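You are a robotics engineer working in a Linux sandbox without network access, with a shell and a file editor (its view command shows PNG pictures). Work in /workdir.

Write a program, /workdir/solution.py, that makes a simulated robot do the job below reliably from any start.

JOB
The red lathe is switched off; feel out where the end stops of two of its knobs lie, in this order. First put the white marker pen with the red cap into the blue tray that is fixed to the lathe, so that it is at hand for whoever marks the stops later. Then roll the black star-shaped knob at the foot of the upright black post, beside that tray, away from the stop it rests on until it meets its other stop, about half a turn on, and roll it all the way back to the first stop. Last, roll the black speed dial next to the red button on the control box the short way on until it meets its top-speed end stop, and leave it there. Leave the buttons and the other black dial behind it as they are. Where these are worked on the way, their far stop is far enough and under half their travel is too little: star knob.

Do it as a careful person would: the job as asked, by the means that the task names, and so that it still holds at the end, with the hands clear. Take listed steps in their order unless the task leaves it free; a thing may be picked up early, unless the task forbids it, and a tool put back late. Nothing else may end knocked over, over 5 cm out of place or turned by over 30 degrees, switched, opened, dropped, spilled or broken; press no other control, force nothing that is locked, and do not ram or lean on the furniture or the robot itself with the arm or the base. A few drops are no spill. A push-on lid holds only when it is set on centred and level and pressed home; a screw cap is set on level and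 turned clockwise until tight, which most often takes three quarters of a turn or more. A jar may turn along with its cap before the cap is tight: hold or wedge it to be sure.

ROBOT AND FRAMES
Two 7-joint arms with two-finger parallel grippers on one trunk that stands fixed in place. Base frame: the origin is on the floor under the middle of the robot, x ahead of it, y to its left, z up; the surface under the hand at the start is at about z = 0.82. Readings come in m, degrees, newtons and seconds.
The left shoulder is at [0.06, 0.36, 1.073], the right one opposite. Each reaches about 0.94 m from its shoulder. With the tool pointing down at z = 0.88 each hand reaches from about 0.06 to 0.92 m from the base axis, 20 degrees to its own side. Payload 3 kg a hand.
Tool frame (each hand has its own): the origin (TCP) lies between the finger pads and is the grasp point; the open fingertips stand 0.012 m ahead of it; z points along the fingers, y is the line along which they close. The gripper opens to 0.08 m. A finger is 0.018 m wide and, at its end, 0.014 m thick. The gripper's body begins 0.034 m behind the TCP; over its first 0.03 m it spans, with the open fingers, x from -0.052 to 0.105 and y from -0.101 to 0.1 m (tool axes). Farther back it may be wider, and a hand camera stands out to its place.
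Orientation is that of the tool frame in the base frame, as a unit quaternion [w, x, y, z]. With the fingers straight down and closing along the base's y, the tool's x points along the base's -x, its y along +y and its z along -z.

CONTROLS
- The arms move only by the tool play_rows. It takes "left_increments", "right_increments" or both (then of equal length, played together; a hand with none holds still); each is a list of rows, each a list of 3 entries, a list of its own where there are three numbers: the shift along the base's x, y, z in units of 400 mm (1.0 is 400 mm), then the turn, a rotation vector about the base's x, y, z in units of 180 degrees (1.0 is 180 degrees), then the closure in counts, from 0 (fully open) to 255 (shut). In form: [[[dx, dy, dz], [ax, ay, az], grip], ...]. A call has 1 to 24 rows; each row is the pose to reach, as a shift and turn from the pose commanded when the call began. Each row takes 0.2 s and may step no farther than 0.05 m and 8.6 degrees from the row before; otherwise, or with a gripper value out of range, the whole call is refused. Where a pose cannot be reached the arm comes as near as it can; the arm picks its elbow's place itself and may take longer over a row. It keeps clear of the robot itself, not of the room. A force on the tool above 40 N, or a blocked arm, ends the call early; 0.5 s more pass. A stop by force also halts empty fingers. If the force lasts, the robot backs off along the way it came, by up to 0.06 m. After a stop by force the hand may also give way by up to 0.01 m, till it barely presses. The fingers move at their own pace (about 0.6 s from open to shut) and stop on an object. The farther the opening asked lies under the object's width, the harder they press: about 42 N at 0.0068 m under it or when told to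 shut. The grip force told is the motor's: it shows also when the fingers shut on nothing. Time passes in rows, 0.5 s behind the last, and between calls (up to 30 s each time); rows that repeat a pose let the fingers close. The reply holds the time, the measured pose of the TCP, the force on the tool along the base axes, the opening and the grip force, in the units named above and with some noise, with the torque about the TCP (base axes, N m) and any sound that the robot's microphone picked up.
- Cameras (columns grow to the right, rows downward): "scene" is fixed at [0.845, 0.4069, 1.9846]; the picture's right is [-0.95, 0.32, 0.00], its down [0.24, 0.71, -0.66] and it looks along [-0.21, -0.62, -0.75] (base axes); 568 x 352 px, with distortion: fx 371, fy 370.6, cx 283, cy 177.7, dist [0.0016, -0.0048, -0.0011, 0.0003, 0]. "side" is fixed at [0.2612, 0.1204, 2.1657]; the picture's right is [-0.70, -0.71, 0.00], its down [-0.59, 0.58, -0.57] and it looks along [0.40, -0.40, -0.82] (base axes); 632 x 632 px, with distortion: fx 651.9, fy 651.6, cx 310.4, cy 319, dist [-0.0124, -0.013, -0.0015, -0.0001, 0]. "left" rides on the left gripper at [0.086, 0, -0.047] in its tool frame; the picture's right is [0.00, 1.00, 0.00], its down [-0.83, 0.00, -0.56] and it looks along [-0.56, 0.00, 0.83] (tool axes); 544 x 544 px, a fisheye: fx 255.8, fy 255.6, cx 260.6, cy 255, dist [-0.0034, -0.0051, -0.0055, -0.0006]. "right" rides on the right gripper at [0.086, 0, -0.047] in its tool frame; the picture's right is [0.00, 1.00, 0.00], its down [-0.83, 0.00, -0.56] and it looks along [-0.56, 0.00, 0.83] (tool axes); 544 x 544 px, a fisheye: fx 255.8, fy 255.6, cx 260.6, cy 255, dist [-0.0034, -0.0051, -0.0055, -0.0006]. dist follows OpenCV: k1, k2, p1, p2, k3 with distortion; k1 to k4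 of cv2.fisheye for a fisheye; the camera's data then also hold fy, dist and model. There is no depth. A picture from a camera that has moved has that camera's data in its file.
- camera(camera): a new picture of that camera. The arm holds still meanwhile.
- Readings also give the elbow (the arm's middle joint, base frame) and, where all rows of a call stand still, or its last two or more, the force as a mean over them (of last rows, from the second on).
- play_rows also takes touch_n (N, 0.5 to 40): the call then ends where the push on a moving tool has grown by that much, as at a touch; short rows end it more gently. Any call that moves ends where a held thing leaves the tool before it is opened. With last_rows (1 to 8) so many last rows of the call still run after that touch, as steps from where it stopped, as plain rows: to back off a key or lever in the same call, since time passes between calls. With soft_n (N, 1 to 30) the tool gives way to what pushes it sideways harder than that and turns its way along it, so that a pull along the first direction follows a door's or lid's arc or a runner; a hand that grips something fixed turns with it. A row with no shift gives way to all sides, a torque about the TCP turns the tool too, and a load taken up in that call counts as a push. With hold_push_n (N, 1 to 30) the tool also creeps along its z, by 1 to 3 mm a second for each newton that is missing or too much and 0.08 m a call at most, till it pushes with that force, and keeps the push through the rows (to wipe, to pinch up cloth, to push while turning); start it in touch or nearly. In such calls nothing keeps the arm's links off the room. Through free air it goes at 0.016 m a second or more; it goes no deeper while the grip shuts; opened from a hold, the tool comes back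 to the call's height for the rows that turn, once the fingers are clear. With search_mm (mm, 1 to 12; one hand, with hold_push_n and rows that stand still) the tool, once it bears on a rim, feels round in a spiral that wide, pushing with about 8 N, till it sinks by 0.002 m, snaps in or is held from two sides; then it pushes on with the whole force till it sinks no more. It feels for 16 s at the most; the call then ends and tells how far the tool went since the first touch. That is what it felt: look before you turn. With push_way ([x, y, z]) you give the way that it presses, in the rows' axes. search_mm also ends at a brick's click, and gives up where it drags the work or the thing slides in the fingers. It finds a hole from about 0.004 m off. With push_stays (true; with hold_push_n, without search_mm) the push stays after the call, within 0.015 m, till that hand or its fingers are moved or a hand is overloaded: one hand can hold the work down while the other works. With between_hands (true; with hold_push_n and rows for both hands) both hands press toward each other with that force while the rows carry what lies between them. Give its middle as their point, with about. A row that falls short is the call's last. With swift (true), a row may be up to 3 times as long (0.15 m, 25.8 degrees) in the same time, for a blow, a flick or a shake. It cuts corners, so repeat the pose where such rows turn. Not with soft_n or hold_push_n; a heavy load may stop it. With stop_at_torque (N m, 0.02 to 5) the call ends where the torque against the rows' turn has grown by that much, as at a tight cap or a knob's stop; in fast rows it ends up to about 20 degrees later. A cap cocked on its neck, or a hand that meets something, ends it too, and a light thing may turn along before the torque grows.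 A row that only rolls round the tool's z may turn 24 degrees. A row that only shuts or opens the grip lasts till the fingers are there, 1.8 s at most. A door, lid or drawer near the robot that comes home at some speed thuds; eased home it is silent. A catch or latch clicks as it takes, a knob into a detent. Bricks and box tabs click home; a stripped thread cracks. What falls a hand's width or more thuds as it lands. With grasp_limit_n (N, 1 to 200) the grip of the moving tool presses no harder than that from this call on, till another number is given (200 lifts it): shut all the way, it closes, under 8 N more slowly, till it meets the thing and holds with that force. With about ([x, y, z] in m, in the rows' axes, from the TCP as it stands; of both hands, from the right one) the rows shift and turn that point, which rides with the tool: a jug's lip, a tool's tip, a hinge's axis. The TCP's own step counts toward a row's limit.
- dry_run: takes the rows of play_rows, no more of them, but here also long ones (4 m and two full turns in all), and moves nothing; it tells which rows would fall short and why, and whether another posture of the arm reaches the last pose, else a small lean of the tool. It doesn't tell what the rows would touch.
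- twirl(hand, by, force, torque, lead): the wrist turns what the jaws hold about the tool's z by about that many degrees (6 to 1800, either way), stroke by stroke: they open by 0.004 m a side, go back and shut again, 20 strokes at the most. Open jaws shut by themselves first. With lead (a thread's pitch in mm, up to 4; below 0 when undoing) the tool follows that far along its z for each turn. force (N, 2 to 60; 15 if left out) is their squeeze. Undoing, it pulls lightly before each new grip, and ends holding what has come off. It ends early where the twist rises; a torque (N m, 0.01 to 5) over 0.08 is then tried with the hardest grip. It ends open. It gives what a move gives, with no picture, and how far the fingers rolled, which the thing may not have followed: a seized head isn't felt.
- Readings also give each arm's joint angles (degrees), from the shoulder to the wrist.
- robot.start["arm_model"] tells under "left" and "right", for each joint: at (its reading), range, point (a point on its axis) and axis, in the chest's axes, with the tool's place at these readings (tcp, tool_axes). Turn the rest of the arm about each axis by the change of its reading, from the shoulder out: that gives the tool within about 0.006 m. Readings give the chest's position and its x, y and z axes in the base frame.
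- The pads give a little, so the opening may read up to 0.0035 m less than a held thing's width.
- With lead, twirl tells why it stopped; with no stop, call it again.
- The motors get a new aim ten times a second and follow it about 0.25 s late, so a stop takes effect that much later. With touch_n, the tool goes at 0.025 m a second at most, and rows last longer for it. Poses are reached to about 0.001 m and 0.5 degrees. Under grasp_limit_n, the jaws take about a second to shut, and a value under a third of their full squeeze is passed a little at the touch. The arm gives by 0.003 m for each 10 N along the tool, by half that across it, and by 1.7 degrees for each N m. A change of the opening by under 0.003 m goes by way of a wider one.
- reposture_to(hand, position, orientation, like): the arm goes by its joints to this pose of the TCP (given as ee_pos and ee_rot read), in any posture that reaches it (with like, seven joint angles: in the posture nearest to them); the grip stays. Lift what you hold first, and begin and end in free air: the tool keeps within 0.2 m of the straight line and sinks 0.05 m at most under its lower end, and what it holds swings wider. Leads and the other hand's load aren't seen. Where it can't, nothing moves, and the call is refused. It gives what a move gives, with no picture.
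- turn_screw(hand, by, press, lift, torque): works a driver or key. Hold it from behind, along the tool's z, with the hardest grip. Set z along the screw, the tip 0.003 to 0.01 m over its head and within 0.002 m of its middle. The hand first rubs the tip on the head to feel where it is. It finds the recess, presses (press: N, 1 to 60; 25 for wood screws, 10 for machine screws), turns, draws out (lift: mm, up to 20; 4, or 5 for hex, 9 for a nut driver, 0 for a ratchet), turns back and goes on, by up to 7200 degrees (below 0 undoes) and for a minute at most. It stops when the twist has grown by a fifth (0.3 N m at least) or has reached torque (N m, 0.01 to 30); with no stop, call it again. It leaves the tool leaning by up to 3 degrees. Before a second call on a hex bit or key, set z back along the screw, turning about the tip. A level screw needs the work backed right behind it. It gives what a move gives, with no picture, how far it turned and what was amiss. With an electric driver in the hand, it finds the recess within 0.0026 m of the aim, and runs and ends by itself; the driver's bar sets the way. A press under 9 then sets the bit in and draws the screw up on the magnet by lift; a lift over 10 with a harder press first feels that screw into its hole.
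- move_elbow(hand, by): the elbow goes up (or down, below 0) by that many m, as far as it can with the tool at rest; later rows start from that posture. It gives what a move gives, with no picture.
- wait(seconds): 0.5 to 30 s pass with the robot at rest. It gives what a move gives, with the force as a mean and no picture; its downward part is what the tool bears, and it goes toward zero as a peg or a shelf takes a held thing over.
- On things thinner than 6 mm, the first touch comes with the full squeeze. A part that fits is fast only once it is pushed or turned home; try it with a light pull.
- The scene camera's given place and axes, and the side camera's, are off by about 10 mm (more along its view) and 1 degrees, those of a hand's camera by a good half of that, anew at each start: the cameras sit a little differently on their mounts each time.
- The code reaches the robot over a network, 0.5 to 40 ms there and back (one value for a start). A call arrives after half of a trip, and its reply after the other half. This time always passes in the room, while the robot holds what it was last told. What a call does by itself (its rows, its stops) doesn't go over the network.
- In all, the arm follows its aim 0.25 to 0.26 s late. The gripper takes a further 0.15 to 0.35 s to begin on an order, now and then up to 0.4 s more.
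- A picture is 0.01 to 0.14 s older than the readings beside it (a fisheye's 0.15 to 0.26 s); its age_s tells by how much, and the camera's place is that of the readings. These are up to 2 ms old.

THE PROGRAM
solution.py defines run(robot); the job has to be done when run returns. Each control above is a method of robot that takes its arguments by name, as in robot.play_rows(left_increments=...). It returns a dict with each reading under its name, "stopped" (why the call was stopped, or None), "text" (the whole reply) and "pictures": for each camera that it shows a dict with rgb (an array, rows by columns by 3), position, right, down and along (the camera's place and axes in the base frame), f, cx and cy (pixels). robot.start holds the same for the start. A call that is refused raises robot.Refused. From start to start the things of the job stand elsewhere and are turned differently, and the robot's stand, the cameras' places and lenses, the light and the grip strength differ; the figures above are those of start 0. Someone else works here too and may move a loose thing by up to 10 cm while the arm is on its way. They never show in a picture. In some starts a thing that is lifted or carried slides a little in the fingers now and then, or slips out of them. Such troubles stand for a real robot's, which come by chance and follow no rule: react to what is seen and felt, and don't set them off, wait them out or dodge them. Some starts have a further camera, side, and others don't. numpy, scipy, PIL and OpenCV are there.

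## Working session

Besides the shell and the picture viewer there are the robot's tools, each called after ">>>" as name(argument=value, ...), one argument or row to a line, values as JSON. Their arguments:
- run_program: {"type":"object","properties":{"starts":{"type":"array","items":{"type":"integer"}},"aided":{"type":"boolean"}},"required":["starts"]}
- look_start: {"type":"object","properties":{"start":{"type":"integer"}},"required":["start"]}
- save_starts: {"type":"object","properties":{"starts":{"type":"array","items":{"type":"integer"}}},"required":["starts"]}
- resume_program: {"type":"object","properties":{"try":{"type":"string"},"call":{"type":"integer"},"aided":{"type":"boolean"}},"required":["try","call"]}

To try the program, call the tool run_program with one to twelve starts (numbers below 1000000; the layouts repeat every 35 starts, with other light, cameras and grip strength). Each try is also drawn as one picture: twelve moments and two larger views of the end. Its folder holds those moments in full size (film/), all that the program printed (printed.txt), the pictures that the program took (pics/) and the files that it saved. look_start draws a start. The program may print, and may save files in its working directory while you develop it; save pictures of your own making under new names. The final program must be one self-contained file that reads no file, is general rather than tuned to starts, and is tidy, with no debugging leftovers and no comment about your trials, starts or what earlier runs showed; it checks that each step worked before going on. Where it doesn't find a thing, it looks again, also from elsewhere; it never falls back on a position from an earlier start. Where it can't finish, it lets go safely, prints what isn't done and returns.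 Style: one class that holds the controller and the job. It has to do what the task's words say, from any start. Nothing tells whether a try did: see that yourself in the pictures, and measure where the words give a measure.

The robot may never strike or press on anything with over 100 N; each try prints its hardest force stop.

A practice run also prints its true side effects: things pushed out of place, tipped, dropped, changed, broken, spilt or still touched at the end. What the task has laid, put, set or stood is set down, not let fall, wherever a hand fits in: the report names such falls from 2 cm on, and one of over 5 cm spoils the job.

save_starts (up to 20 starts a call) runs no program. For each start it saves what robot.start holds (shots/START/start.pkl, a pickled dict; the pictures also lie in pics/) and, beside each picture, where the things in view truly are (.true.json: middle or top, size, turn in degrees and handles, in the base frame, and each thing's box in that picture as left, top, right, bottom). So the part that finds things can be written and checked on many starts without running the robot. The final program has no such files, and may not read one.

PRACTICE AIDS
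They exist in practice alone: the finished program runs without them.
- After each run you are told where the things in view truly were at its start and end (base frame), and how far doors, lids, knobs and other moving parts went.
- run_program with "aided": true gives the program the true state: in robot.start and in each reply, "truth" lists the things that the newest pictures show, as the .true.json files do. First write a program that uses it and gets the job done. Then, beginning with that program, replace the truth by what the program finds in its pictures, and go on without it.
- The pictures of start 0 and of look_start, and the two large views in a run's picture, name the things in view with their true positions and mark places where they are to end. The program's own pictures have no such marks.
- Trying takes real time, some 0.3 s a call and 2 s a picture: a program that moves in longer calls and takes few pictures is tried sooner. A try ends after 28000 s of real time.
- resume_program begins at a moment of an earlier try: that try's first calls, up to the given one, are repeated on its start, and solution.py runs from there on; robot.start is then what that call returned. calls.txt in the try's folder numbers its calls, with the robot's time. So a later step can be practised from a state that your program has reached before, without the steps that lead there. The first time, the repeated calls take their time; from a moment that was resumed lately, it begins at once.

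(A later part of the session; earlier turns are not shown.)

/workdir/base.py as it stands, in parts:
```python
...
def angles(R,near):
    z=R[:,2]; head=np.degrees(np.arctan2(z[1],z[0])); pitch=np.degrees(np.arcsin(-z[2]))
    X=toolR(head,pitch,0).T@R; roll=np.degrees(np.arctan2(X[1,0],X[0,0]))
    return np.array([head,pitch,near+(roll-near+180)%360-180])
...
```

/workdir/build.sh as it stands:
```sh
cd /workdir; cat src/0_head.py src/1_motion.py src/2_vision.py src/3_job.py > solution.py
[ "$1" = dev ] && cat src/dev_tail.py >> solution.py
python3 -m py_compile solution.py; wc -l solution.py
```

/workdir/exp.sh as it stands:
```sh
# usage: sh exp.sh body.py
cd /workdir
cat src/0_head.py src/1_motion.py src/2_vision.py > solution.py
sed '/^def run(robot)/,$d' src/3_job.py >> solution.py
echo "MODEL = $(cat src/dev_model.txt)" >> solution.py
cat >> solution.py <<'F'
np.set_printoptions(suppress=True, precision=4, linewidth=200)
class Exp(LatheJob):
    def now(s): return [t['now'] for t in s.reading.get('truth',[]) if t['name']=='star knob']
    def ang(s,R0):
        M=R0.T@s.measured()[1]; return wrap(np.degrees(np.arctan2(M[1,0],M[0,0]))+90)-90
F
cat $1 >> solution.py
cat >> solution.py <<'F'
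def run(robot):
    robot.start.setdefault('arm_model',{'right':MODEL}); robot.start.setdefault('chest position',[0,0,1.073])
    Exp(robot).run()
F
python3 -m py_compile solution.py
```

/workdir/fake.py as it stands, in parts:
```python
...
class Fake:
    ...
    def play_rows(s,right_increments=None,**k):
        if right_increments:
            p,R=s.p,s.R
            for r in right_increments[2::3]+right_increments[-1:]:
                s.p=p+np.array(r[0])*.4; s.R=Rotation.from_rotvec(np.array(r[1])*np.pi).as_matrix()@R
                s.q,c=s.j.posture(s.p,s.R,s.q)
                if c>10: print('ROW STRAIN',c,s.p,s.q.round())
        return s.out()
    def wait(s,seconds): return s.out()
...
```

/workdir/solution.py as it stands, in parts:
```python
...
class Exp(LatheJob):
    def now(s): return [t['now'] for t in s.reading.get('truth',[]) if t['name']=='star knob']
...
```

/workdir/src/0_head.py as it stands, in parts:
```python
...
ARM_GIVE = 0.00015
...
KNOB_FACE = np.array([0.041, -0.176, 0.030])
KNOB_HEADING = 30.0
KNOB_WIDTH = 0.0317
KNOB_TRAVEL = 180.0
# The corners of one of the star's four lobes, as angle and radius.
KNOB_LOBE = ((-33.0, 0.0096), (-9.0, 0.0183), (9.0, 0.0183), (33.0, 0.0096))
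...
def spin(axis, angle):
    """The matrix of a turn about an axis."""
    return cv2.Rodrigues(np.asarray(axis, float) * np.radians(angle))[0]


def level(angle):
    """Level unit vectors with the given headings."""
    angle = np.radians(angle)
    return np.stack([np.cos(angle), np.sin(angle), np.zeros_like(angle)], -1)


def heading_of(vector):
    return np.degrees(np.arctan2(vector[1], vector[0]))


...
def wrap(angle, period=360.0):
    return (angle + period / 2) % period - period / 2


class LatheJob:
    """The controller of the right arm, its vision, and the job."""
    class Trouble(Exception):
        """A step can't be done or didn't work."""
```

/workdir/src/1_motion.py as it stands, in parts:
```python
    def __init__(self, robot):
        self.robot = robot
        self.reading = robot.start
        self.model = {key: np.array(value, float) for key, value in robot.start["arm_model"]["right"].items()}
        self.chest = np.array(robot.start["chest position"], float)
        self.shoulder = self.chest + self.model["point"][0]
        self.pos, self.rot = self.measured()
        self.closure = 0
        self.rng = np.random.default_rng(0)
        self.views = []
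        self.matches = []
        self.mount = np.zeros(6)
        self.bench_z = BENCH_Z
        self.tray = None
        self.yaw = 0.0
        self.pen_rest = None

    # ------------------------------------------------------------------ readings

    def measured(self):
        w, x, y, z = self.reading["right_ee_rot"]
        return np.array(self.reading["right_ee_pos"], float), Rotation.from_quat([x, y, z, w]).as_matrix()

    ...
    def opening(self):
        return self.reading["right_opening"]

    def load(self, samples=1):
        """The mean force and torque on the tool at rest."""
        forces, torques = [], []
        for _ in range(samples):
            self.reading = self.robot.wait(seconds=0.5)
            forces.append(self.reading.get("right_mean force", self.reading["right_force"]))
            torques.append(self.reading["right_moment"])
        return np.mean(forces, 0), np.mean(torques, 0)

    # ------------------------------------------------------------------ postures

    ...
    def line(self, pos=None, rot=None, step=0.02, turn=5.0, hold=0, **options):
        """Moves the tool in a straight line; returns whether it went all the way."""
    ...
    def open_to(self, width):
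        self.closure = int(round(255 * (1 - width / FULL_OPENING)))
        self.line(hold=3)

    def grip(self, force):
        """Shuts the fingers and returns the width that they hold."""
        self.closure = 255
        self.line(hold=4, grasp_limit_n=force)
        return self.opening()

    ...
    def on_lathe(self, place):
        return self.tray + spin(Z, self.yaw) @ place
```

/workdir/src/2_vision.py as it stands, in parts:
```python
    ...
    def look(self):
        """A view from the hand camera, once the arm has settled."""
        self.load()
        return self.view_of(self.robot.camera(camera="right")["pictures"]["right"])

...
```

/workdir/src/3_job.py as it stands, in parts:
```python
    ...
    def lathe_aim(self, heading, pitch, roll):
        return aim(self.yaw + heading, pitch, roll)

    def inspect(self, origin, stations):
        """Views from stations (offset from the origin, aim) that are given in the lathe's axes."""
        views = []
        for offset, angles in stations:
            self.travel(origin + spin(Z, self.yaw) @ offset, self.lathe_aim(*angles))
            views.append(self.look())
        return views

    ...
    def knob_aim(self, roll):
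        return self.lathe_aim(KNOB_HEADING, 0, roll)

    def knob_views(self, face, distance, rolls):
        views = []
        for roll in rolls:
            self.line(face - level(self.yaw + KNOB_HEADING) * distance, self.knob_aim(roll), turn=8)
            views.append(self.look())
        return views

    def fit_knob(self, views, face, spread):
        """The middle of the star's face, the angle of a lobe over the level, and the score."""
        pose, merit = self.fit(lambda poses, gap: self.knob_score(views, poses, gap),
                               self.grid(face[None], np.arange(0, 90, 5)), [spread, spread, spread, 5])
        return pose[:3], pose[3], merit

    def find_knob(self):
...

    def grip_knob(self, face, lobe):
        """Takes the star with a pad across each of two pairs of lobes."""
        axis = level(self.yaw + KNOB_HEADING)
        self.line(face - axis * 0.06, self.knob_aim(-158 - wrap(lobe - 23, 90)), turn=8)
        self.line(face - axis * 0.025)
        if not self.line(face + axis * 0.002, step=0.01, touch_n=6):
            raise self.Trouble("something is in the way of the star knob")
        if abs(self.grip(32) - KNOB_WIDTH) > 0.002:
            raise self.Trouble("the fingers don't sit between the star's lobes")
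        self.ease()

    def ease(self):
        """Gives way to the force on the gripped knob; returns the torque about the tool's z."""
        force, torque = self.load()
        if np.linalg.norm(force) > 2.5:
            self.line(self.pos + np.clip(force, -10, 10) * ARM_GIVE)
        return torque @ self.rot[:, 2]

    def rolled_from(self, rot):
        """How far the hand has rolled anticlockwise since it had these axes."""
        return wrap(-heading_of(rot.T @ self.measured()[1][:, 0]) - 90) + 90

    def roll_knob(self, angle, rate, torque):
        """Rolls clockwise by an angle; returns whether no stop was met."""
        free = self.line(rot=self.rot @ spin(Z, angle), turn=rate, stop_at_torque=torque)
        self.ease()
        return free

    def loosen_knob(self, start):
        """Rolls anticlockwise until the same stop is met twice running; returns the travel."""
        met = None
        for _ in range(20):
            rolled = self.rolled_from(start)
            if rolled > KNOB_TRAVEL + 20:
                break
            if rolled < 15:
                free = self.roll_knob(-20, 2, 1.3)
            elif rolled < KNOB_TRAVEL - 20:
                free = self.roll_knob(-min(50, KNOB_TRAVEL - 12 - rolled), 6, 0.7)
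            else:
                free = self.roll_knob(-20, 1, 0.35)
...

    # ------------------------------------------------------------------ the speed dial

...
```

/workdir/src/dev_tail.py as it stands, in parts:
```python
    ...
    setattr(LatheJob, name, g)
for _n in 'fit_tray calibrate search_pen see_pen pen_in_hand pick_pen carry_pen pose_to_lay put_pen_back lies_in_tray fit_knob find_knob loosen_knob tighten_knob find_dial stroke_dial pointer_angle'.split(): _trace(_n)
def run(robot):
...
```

```bash
cd /workdir; cat > src/e1.py <<'E'
    def run(s):
        A=level(30.); R0=s.rot; P=s.pos.copy()+np.array([-0.0003,0.0007,0]); s.closure=80
        def seat(g,ty=0):
            R=spin(A,s.now()[0]-180)@R0@spin(Y,ty)
            s.open_to(0.046); s.line(P,R); return s.grip(g)
        def rows(angles,**k):
            rs=[[[0,0,0],(s.rot[:,2]*a/180).tolist(),255] for a in angles]
            try: s.reading=s.robot.play_rows(right_increments=rs,**k)
            except s.robot.Refused as e: print('refused',e); return
            s.rot=s.rot@spin(Z,angles[-1])
            if s.reading['stopped']: print('STOP',s.reading['stopped'][:60]); s.pos,s.rot=s.measured()
        def back():
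            for _ in range(12):
                if s.now()[0]>179.7: break
                seat(32); rows([23.])
        for g in (21,17,14):
          for name,ang,k in (('one',[23.],{}),('runup',[-15.,-15,4,23],{}),('swift',[-15.,-15,-15,24],dict(swift=True))):
            print(f'\ng {g} {name}:',end=' ')
            for i in range(4):
                seat(g); rows([-a for a in ang],**k); print(f'[{s.opening()*1000:.1f} {s.now()[0]}]',end=' ')
                if s.now()[0]<160: break
            print('| back',end=' ')
            for i in range(5):
                seat(g); rows(ang,**k); print(f'[{s.opening()*1000:.1f} {s.now()[0]}]',end=' ')
                if s.now()[0]>179.7: break
            back()
        s.open_to(0.055); s.line(P-0.03*A,R0)
E
sh exp.sh src/e1.py
```

```text
(no output)
```

>>> resume_program(
  try="013_start2",
  call=70,
  aided=true,
)

```text
start 2: the program ran to its end; ended at 507 s after 270 calls; force stops 2, the hardest at 40 N; side effects: none; picture: runs/018_start2/film.png
truly, at the start (base frame, m): marker pen middle [0.323, 0.032, 0.829], turned 70.0 degrees; blue dust tray top [0.798, -0.05, 0.968], turned -90.0 degrees; star knob middle [0.846, -0.222, 0.998], turned to 180.0 degrees (shut 0.0, open 180.0); speed dial middle [0.923, -0.397, 1.216], turned to 235.0 degrees (shut 0.0, open 270.0)
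truly, at the end (base frame, m): marker pen middle [0.79, -0.055, 0.977], turned -60.0 degrees; blue dust tray top [0.798, -0.05, 0.968], turned -90.0 degrees; star knob middle [0.846, -0.222, 0.998], turned to 180.0 degrees (shut 0.0, open 180.0); speed dial middle [0.923, -0.397, 1.216], turned to 235.0 degrees (shut 0.0, open 270.0); accessory post middle [0.884, -0.2, 1.047], slid to -0.0 (shut 0.0, open 0.035); tool rest banjo middle [0.943, -0.167, 0.973], slid to 0.0 (shut -0.05, open 0.012); banjo clamp plate middle [0.95, -0.198, 0.931], slid to -0.0 (shut -0.004, open 0.26); first chuck jaw middle [0.914, -0.154, 1.101], slid to 0.008 (shut 0.0, open 0.014); four-jaw chuck middle [0.95, -0.235, 1.105], turned to -0.0 degrees (shut 0.0, open 360.0); chuck screw middle [0.916, -0.187, 1.132], turned to 853.3 degrees (shut 0.0, open 1440.0); second chuck jaw middle [0.954, -0.154, 1.069], slid to 0.008 (shut 0.0, open 0.014); thin drill bit middle [0.943, -0.083, 0.948], turned -97.0 degrees; fourth chuck jaw middle [0.946, -0.154, 1.141], slid to 0.008 (shut 0.0, open 0.014); third chuck jaw middle [0.986, -0.154, 1.109], slid to 0.008 (shut 0.0, open 0.014); taped drill bit middle [0.956, -0.074, 0.95], turned -96.0 degrees; tee handle jaw key middle [0.694, -0.248, 0.826], turned -102.0 degrees
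truly, parts that move: star knob turns from 0 (shut) to 180 (open) degrees: 180 at the start, 146.5 to 180 on the way, 180 at the end; speed dial turns from 0 (shut) to 270 (open) degrees: 235 at the start, 235 to 235 on the way, 235 at the end; accessory post slides from 0 (shut) to 35 (open) mm: -0 at the start, -0 to -0 on the way, -0 at the end; tool rest banjo slides from -50 (shut) to 12 (open) mm: 0 at the start, 0 to 0 on the way, 0 at the end; banjo clamp plate slides from -4 (shut) to 260 (open) mm: -0 at the start, -0 to -0 on the way, -0 at the end; first chuck jaw slides from 0 (shut) to 14 (open) mm: 8 at the start, 8 to 8 on the way, 8 at the end; second chuck jaw slides from 0 (shut) to 14 (open) mm: 8 at the start, 8 to 8 on the way, 8 at the end; four-jaw chuck turns from 0 (shut) to 360 (open) degrees: -0 at the start, -0 to -0 on the way, -0 at the end
ow can; nothing moved
[31.7 180.0] refused row 4 steps farther than a row can; nothing moved
[31.4 179.8] refused row 4 steps farther than a row can; nothing moved
[31.9 179.8] refused row 4 steps farther than a row can; nothing moved
[31.8 179.7] | back refused row 4 steps farther than a row can; nothing moved
[31.8 179.6] refused row 4 steps farther than a row can; nothing moved
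[31.6 179.5] refused row 4 steps farther than a row can; nothing moved
[31.9 179.4] refused row 4 steps farther than a row can; nothing moved
[31.8 179.3] refused row 4 steps farther than a row can; nothing moved
[31.6 179.2] 
g 17 one: [35.7 172.7] [33.8 156.8] | back [33.5 171.9] [35.0 180.0] 
g 17 runup: STOP stopped in row 4 (right hand): the force on the tool passed 
[34.2 178.4] [37.4 177.0] [37.5 176.2] [36.4 168.9] | back [35.1 177.6] [36.6 179.0] [37.5 179.5] [36.8 180.0] 
g 17 swift: refused row 4 steps farther than a row can; nothing moved
[31.8 180.0] refused row 4 steps farther than a row can; nothing moved
[31.9 179.9] refused row 4 steps farther than a row can; nothing moved
[31.6 179.9] refused row 4 steps farther than a row can; nothing moved
[31.9 179.8] | back refused row 4 steps farther than a row can; nothing moved
[31.9 179.7] refused row 4 steps farther than a row can; nothing moved
[32.0 179.7] refused row 4 steps farther than a row can; nothing moved
[31.7 179.6] refused row 4 steps farther than a row can; nothing moved
[32.2 179.5] refused row 4 steps farther than a row can; nothing moved
[32.1 179.5] STOP stopped in row 1 (right hand): the force on the tool passed 

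g 14 one: [37.2 177.1] [37.0 174.1] [35.7 165.6] [34.0 150.8] | back [33.6 165.5] [36.0 171.8] [36.0 177.5] [36.6 180.0] 
g 14 runup: [37.3 179.1] [37.4 179.0] [37.0 177.8] [36.9 174.5] | back [37.4 174.9] [37.1 175.5] [36.5 177.8] [36.7 180.0] 
g 14 swift: refused row 4 steps farther than a row can; nothing moved
[31.7 180.0] refused row 4 steps farther than a row can; nothing moved
[31.6 179.9] refused row 4 steps farther than a row can; nothing moved
[32.0 179.9] refused row 4 steps farther than a row can; nothing moved
[31.6 179.8] | back refused row 4 steps farther than a row can; nothing moved
[31.8 179.7] refused row 4 steps farther than a row can; nothing moved
[31.8 179.7] refused row 4 steps farther than a row can; nothing moved
[31.6 179.6] refused row 4 steps farther than a row can; nothing moved
[31.4 179.6] refused row 4 steps farther than a row can; nothing moved
[31.3 179.5]
```

```bash
cd /workdir; python3 - <<'E'
s=open('src/3_job.py').read()
a=s.index("    def grip_knob(self, face, lobe):")
b=s.index("    # ------------------------------------------------------------------ the speed dial")
new='''    def grip_knob(self, face, lobe):
        """Takes the star with a pad across each of two pairs of lobes."""
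        axis = level(self.yaw + KNOB_HEADING)
        self.line(face - axis * 0.06, self.knob_aim(-158 - wrap(lobe - 23, 90)), turn=8)
        self.line(face - axis * 0.025)
        if not self.line(face + axis * 0.002, step=0.01, touch_n=6):
            raise self.Trouble("something is in the way of the star knob")
        if abs(self.grip(KNOB_GRIP) - KNOB_WIDTH) > 0.002:
            raise self.Trouble("the fingers don't sit between the star's lobes")
        self.ease()

    def ease(self):
        """Gives way to the force on the gripped knob."""
        force = self.rest()
        if np.linalg.norm(force) > 2.5:
            self.line(self.pos + np.clip(force, -10, 10) * ARM_GIVE)

    def roll_knob(self, angle, rate, **options):
        """Rolls clockwise by an angle; returns where the knob then stands, anticlockwise from the first grip.

        Fingers that slip are spread by the lobes, which tells how far the knob has stayed behind.
        """
        centre, first_rot = self.knob_hold
        self.line(rot=self.rot @ spin(Z, angle), turn=rate, **options)
        self.ease()
        seated, spread = np.degrees(np.arccos(np.clip([KNOB_WIDTH, self.opening()], 0, KNOB_SPAN) / KNOB_SPAN))
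        slip = max(0.0, seated - spread)
        stands = wrap(-heading_of(first_rot.T @ self.measured()[1][:, 0]) - 90) + 90 + slip * np.sign(angle)
        if slip > 5 or np.linalg.norm(self.pos - centre) > 0.004:
            self.open_to(KNOB_SPAN + 0.007)
            self.line(centre, first_rot @ spin(Z, -stands))
            if self.grip(KNOB_GRIP) < KNOB_WIDTH - 0.002:
                raise self.Trouble("the fingers have lost the star knob")
        return stands

    def stiff_stroke(self, stands, angle, enough):
        """A slow roll, and if the knob doesn't follow enough, a brisk one, in which the fingers hold better."""
        after = self.roll_knob(angle, 1.5, stop_at_torque=1.1)
        if abs(after - stands) >= enough:
            return after
        return self.roll_knob(23 * np.sign(angle), 24, grasp_limit_n=20)

    def loosen_knob(self, first):
        """Rolls anticlockwise until two strokes running get no farther; returns where that is."""
        stands, stalls = first, 0
        for _ in range(24):
            before, travel = stands, stands - first
            if travel > KNOB_TRAVEL + 20:
                break
            if travel < KNOB_STIFF:
                stands = self.stiff_stroke(stands, -15, 7)
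            elif travel < KNOB_TRAVEL - 20:
                stands = self.roll_knob(-min(50, KNOB_TRAVEL - 12 - travel), 6, stop_at_torque=0.7)
            else:
                stands = self.roll_knob(-20, 1, stop_at_torque=0.3)
            stalls = stalls + 1 if stands - before < 1.5 else 0
            if stalls == 2:
                return stands
        raise self.Trouble("the star knob's far stop wasn't felt")

    def tighten_knob(self, stands, first):
        """Rolls back until a stroke gets no farther."""
        for _ in range(24):
            before, left = stands, stands - first
            if left > KNOB_STIFF + 5:
                stands = self.roll_knob(min(50, left - KNOB_STIFF), 6, stop_at_torque=0.8)
            else:
                stands = self.stiff_stroke(stands, np.clip(left + 5, 5, 15), min(7, left - 1))
                if before - stands < 1:
                    return
        raise self.Trouble("the star knob's first stop wasn't felt")

    def work_knob(self):
        axis = level(self.yaw + KNOB_HEADING)
        face = self.on_lathe(KNOB_FACE)
        above = face - axis * 0.14 + Z * 0.12, self.lathe_aim(KNOB_HEADING, 5, -250)
        self.open_to(0.055)
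        self.inspect(face - axis * 0.16, [((0, 0.05, 0.15), (20, 55, -60))])
        self.travel(*above, wrist_over=True)
        self.travel(face - axis * 0.10, self.knob_aim(-270), wrist_over=True)

        face, lobe, views = self.find_knob()
        at_rest = self.fit_knob(views[:1], face, 0.0005)[1]
        self.grip_knob(face, lobe)
        self.knob_hold = self.pos, self.rot
        first = self.roll_knob(5, 1.5, stop_at_torque=1.1)
        travel = self.loosen_knob(first) - first
        if travel < KNOB_TRAVEL - 25:
            raise self.Trouble(f"the star knob sticks after {travel:.0f} degrees")
        short = travel
        for attempt in range(3):
            self.tighten_knob(first + short, first)
            self.open_to(0.055)
            self.line(face - axis * 0.07)
            short = wrap(self.fit_knob(self.knob_views(face, 0.07, [-270]), face, 0.0005)[1] - at_rest, 90)
            if abs(short) < 3:
                break
            if attempt == 2:
                raise self.Trouble(f"the star knob stands {short:.0f} degrees off its first stop")
            self.grip_knob(face, lobe + short)
        print(f"The star knob's stops lie {travel:.0f} degrees apart; it is back on the first.")

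        self.line(face - axis * 0.10)
        self.travel(*above, wrist_over=True)
        self.travel(face - axis * 0.16 + Z * 0.25, self.lathe_aim(0, 42, -60))

'''
s=s[:a]+new+s[b:]
s=s.replace("        self.load()\n","        self.rest()\n")
open('src/3_job.py','w').write(s)
s=open('src/2_vision.py').read().replace("self.load()","self.rest()"); open('src/2_vision.py','w').write(s)
s=open('src/1_motion.py').read() ; h=open('src/0_head.py').read()
t=h+s
a=t.index("    def load(self, samples=1):"); b=t.index("    # ------------------------------------------------------------------ postures")
which='src/0_head.py' if "def load(" in h else 'src/1_motion.py'
u=open(which).read()
a=u.index("    def load(self, samples=1):"); b=u.index("        return np.mean(forces, 0), np.mean(torques, 0)\n")+len("        return np.mean(forces, 0), np.mean(torques, 0)\n")
u=u[:a]+'''    def rest(self):
        """Lets the arm settle; returns the mean force on the tool."""
        self.reading = self.robot.wait(seconds=0.5)
        return np.array(self.reading.get("right_mean force", self.reading["right_force"]))
'''+u[b:]
open(which,'w').write(u)
h=open('src/0_head.py').read()
h=h.replace("KNOB_WIDTH = 0.0317\nKNOB_TRAVEL = 180.0\n","KNOB_WIDTH = 0.0316\nKNOB_SPAN = 0.0378\nKNOB_GRIP = 32.0\nKNOB_TRAVEL = 180.0\nKNOB_STIFF = 30.0\n")
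open('src/0_head.py','w').write(h)
for f in ('src/0_head.py','src/1_motion.py'):
    u=open(f).read().replace("        self.pen_rest = None\n","        self.pen_rest = None\n        self.knob_hold = None\n"); open(f,'w').write(u)
d=open('src/dev_tail.py').read().replace("loosen_knob tighten_knob","roll_knob loosen_knob tighten_knob"); open('src/dev_tail.py','w').write(d)
E
cat > src/e1.py <<'E'
    def roll_knob(s,angle,rate,**k):
        r=LatheJob.roll_knob(s,angle,rate,**k)
        n=s.now()[0]
        if n>140 or n<1: print(f"{'B' if rate>20 else ''}{angle:.0f}>{180-n:.1f}/{r:.1f}",end=' ')
        return r
    def line(s,*a,**k):
        r=LatheJob.line(s,*a,**k)
        if not r and 'force on' in s.reading['stopped']: print('FORCE',end=' ')
        return r
    def run(s):
        global KNOB_GRIP
        A=level(30.); R0=s.rot; P=s.pos.copy(); s.closure=80
        for g in GRIPS:
            KNOB_GRIP=g
            s.open_to(0.05); s.line(P+s.rng.normal(0,0.0005,3),R0@spin(Z,s.rng.normal(0,1.2))); s.grip(g); s.ease()
            print(f'\ng {g} {s.reading["right_gripper_force"]}:',end=' ')
            s.knob_hold=s.pos,s.rot
            first=s.roll_knob(5,1.5,stop_at_torque=1.1)
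            far=s.loosen_knob(first); s.tighten_knob(far,first); s.open_to(0.055); print('END',s.now(),end='')
        s.line(P-0.03*A,R0)
E
(cat src/e1.py; echo "GRIPS=(32,32,32,17,14)") > src/e2.py; sh exp.sh src/e2.py
```

```text
(no output)
```

>>> resume_program(
  try="013_start2",
  call=70,
  aided=true,
)

```text
start 2: the program ran to its end; ended at 674 s after 381 calls; force stops 0; side effects: none; picture: runs/019_start2/film.png
truly, at the start (base frame, m): marker pen middle [0.323, 0.032, 0.829], turned 70.0 degrees; blue dust tray top [0.798, -0.05, 0.968], turned -90.0 degrees; star knob middle [0.846, -0.222, 0.998], turned to 180.0 degrees (shut 0.0, open 180.0); speed dial middle [0.923, -0.397, 1.216], turned to 235.0 degrees (shut 0.0, open 270.0)
truly, at the end (base frame, m): marker pen middle [0.79, -0.055, 0.977], turned -60.0 degrees; blue dust tray top [0.798, -0.05, 0.968], turned -90.0 degrees; star knob middle [0.846, -0.222, 0.998], turned to 180.0 degrees (shut 0.0, open 180.0); speed dial middle [0.923, -0.397, 1.216], turned to 235.0 degrees (shut 0.0, open 270.0); accessory post middle [0.884, -0.2, 1.047], slid to -0.0 (shut 0.0, open 0.035); tool rest banjo middle [0.943, -0.167, 0.973], slid to 0.0 (shut -0.05, open 0.012); banjo clamp plate middle [0.95, -0.198, 0.931], slid to -0.0 (shut -0.004, open 0.26); first chuck jaw middle [0.914, -0.154, 1.101], slid to 0.008 (shut 0.0, open 0.014); four-jaw chuck middle [0.95, -0.235, 1.105], turned to -0.0 degrees (shut 0.0, open 360.0); chuck screw middle [0.916, -0.187, 1.132], turned to 853.3 degrees (shut 0.0, open 1440.0); second chuck jaw middle [0.954, -0.154, 1.069], slid to 0.008 (shut 0.0, open 0.014); thin drill bit middle [0.943, -0.083, 0.948],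 turned -97.0 degrees; fourth chuck jaw middle [0.946, -0.154, 1.141], slid to 0.008 (shut 0.0, open 0.014); third chuck jaw middle [0.986, -0.154, 1.109], slid to 0.008 (shut 0.0, open 0.014); taped drill bit middle [0.956, -0.074, 0.95], turned -96.0 degrees; tee handle jaw key middle [0.694, -0.248, 0.826], turned -102.0 degrees
truly, parts that move: star knob turns from 0 (shut) to 180 (open) degrees: 180 at the start, 0 to 180 on the way, 180 at the end; speed dial turns from 0 (shut) to 270 (open) degrees: 235 at the start, 235 to 235 on the way, 235 at the end; accessory post slides from 0 (shut) to 35 (open) mm: -0 at the start, -0 to -0 on the way, -0 at the end; tool rest banjo slides from -50 (shut) to 12 (open) mm: 0 at the start, 0 to 0 on the way, 0 at the end; banjo clamp plate slides from -4 (shut) to 260 (open) mm: -0 at the start, -0 to -0 on the way, -0 at the end; first chuck jaw slides from 0 (shut) to 14 (open) mm: 8 at the start, 8 to 8 on the way, 8 at the end; second chuck jaw slides from 0 (shut) to 14 (open) mm: 8 at the start, 8 to 8 on the way, 8 at the end; four-jaw chuck turns from 0 (shut) to 360 (open) degrees: -0 at the start, -0 to -0 on the way, -0 at the end

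g 32 20.8: 5>0.0/-0.8 -15>0.8/1.4 B-23>7.8/6.9 -15>18.6/18.0 -15>33.7/33.2 -20>180.0/179.2 -20>180.0/179.3 -20>180.0/179.2 50>30.5/29.7 15>16.1/15.1 15>9.3/7.7 14>3.7/2.5 B23>0.0/-2.4 5>0.0/-0.8 END [180.0]
g 32 21.3: 5>0.0/-0.7 -15>1.1/2.0 B-23>10.1/9.5 -15>20.6/21.5 -15>36.0/36.1 -20>180.0/179.8 -20>180.0/179.8 -20>180.0/179.7 50>30.3/30.9 15>15.8/16.5 15>6.0/5.1 11>4.7/4.4 B23>0.0/0.1 6>0.0/0.2 END [180.0]
g 32 20.9: 5>0.0/-0.9 -15>0.9/1.8 B-23>7.8/6.1 -15>9.6/11.2 B-23>31.6/31.0 -20>180.0/179.1 -20>180.0/179.1 -20>180.0/179.1 50>30.5/29.5 15>16.0/14.9 15>5.7/4.3 10>4.2/2.2 B23>0.0/-1.4 5>0.0/-1.3 END [180.0]
g 17 16.5: 5>0.0/-2.1 -15>0.8/-0.3 B-23>7.1/6.0 -15>8.8/7.0 B-23>26.7/25.8 -20>180.0/178.3 -20>180.0/178.3 -20>180.0/178.2 50>30.5/28.6 15>17.0/15.0 15>6.5/4.2 11>5.5/3.8 B23>0.0/-1.2 6>0.0/-2.4 5>0.0/-2.4 END [180.0]
g 14 12.6: 5>0.0/0.2 -15>0.5/0.9 B-23>4.2/3.2 -15>4.9/5.8 B-23>14.6/15.5 -15>15.3/15.7 B-23>32.9/33.8 -20>180.0/180.4 -20>180.0/180.4 -20>180.0/180.3 50>30.3/30.5 15>17.1/16.2 15>6.3/6.3 11>5.9/6.1 B23>0.0/1.0 6>0.0/0.2 END [180.0]
```

```bash
cd /workdir; grep -n -B3 -A1 "96.7 s" runs/011_start26/calls.txt; head -3 runs/012_start26/calls.txt; (cat src/e1.py; echo "GRIPS=(32,32,32,28,28,25,25,23)") > src/e2.py; sh exp.sh src/e2.py
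```

```text
64-64 89.5 s camera
65-65 91.4 s play_rows
66-66 94.8 s play_rows
67:67 96.7 s play_rows
68-68 97.6 s play_rows
1 2.4 s play_rows
2 4.0 s reposture_to
3 6.4 s reposture_to
```

>>> resume_program(
  try="011_start26",
  call=66,
  aided=true,
)

```text
start 26: the program ran to its end; ended at 714 s after 415 calls; force stops 2, the hardest at 40 N; side effects: none; picture: runs/020_start26/film.png
truly, at the start (base frame, m): marker pen middle [0.353, -0.323, 0.829], turned -40.0 degrees; blue dust tray top [0.798, -0.1, 0.968], turned -90.0 degrees; star knob middle [0.846, -0.272, 0.998], turned to 180.0 degrees (shut 0.0, open 180.0); speed dial middle [0.923, -0.447, 1.216], turned to 235.0 degrees (shut 0.0, open 270.0)
truly, at the end (base frame, m): marker pen middle [0.792, -0.107, 0.977], turned -60.0 degrees; blue dust tray top [0.798, -0.1, 0.968], turned -90.0 degrees; star knob middle [0.846, -0.272, 0.998], turned to 180.0 degrees (shut 0.0, open 180.0); speed dial middle [0.923, -0.447, 1.216], turned to 235.0 degrees (shut 0.0, open 270.0); accessory post middle [0.884, -0.25, 1.047], slid to -0.0 (shut 0.0, open 0.035); tool rest banjo middle [0.943, -0.217, 0.973], slid to 0.0 (shut -0.05, open 0.012); banjo clamp plate middle [0.95, -0.248, 0.931], slid to -0.0 (shut -0.004, open 0.26); first chuck jaw middle [0.914, -0.203, 1.101], slid to 0.008 (shut 0.0, open 0.014); four-jaw chuck middle [0.95, -0.285, 1.105], turned to -0.0 degrees (shut 0.0, open 360.0); chuck screw middle [0.916, -0.237, 1.132], turned to 853.3 degrees (shut 0.0, open 1440.0); second chuck jaw middle [0.954, -0.203, 1.069], slid to 0.008 (shut 0.0, open 0.014); thin drill bit middle [0.943, -0.132, 0.948], turned -97.0 degrees; fourth chuck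 jaw middle [0.946, -0.203, 1.141], slid to 0.008 (shut 0.0, open 0.014); corkscrew blue shaving middle [0.975, -0.153, 0.949], turned -90.0 degrees; third chuck jaw middle [0.986, -0.203, 1.109], slid to 0.008 (shut 0.0, open 0.014); taped drill bit middle [0.956, -0.123, 0.95], turned -96.0 degrees
truly, parts that move: star knob turns from 0 (shut) to 180 (open) degrees: 180 at the start, 0 to 180 on the way, 180 at the end; speed dial turns from 0 (shut) to 270 (open) degrees: 235 at the start, 235 to 235 on the way, 235 at the end; accessory post slides from 0 (shut) to 35 (open) mm: -0 at the start, -0 to -0 on the way, -0 at the end; tool rest banjo slides from -50 (shut) to 12 (open) mm: -0 at the start, -0 to -0 on the way, 0 at the end; banjo clamp plate slides from -4 (shut) to 260 (open) mm: -0 at the start, -0 to -0 on the way, -0 at the end; first chuck jaw slides from 0 (shut) to 14 (open) mm: 8 at the start, 8 to 8 on the way, 8 at the end; second chuck jaw slides from 0 (shut) to 14 (open) mm: 8 at the start, 8 to 8 on the way, 8 at the end; four-jaw chuck turns from 0 (shut) to 360 (open) degrees: -0 at the start, -0 to -0 on the way, -0 at the end

g 32 29.5: 5>0.0/2.0 -15>11.8/13.8 -15>27.4/29.3 -20>180.0/181.9 -20>180.0/182.0 -20>180.0/181.9 50>30.6/32.4 15>15.7/17.6 15>1.6/3.3 6>0.0/2.0 5>0.0/1.3 END [180.0]
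g 32 30.1: 5>0.0/1.8 -15>10.7/13.8 -15>26.3/29.1 -20>180.0/182.6 -20>180.0/182.7 -20>180.0/182.8 50>30.3/33.4 15>15.8/18.9 15>1.4/4.4 FORCE 8>0.0/1.9 5>0.0/2.9 END [180.0]
g 32 29.3: 5>0.0/1.3 -15>7.1/9.0 -15>22.3/24.2 -15>37.6/39.5 -20>180.0/181.8 -20>180.0/181.9 -20>180.0/181.9 50>30.3/32.0 15>16.0/17.8 15>1.1/2.7 6>0.0/1.5 5>0.0/1.1 END [180.0]
g 28 25.3: 5>0.0/0.8 -15>7.3/8.6 -15>22.7/24.1 -15>38.0/39.4 -20>180.0/180.2 -20>180.0/180.2 -20>180.0/180.2 50>30.4/32.1 15>15.8/17.5 15>1.6/3.1 7>0.0/-0.1 5>0.0/0.5 END [180.0]
g 28 25.2: 5>0.0/3.1 -15>13.8/16.6 -15>29.0/31.7 -20>180.0/182.9 -20>180.0/182.8 -20>180.0/182.7 50>30.4/33.6 15>15.9/19.0 15>1.4/4.5 6>0.0/2.6 5>0.0/2.1 END [180.0]
g 25 24.8: 5>0.0/1.8 -15>5.6/8.3 B-23>29.0/31.4 -20>180.0/181.9 -20>179.9/182.0 -20>180.0/182.1 50>30.6/33.0 15>17.0/18.8 15>3.8/4.7 8>0.0/1.6 5>0.0/1.7 END [180.0]
g 25 25.7: 5>0.0/-0.2 -15>7.3/8.4 -15>22.4/22.9 -15>38.1/38.4 -20>180.0/180.2 -20>180.0/180.2 -20>180.0/180.6 50>30.5/31.1 15>16.1/16.6 15>1.6/1.9 7>0.0/-0.0 5>0.0/0.7 END [180.0]
g 23 20.9: 5>0.0/0.4 -15>4.1/5.2 B-23>28.3/29.9 -20>180.0/181.8 -20>180.0/181.8 -20>180.0/181.7 50>30.7/32.1 15>16.3/17.7 15>2.9/4.2 9>0.0/1.8 FORCE B23>0.0/0.5 5>0.0/1.0 END [180.0]
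```

```bash
cd /workdir; sh build.sh dev
```

```text
933 solution.py
```

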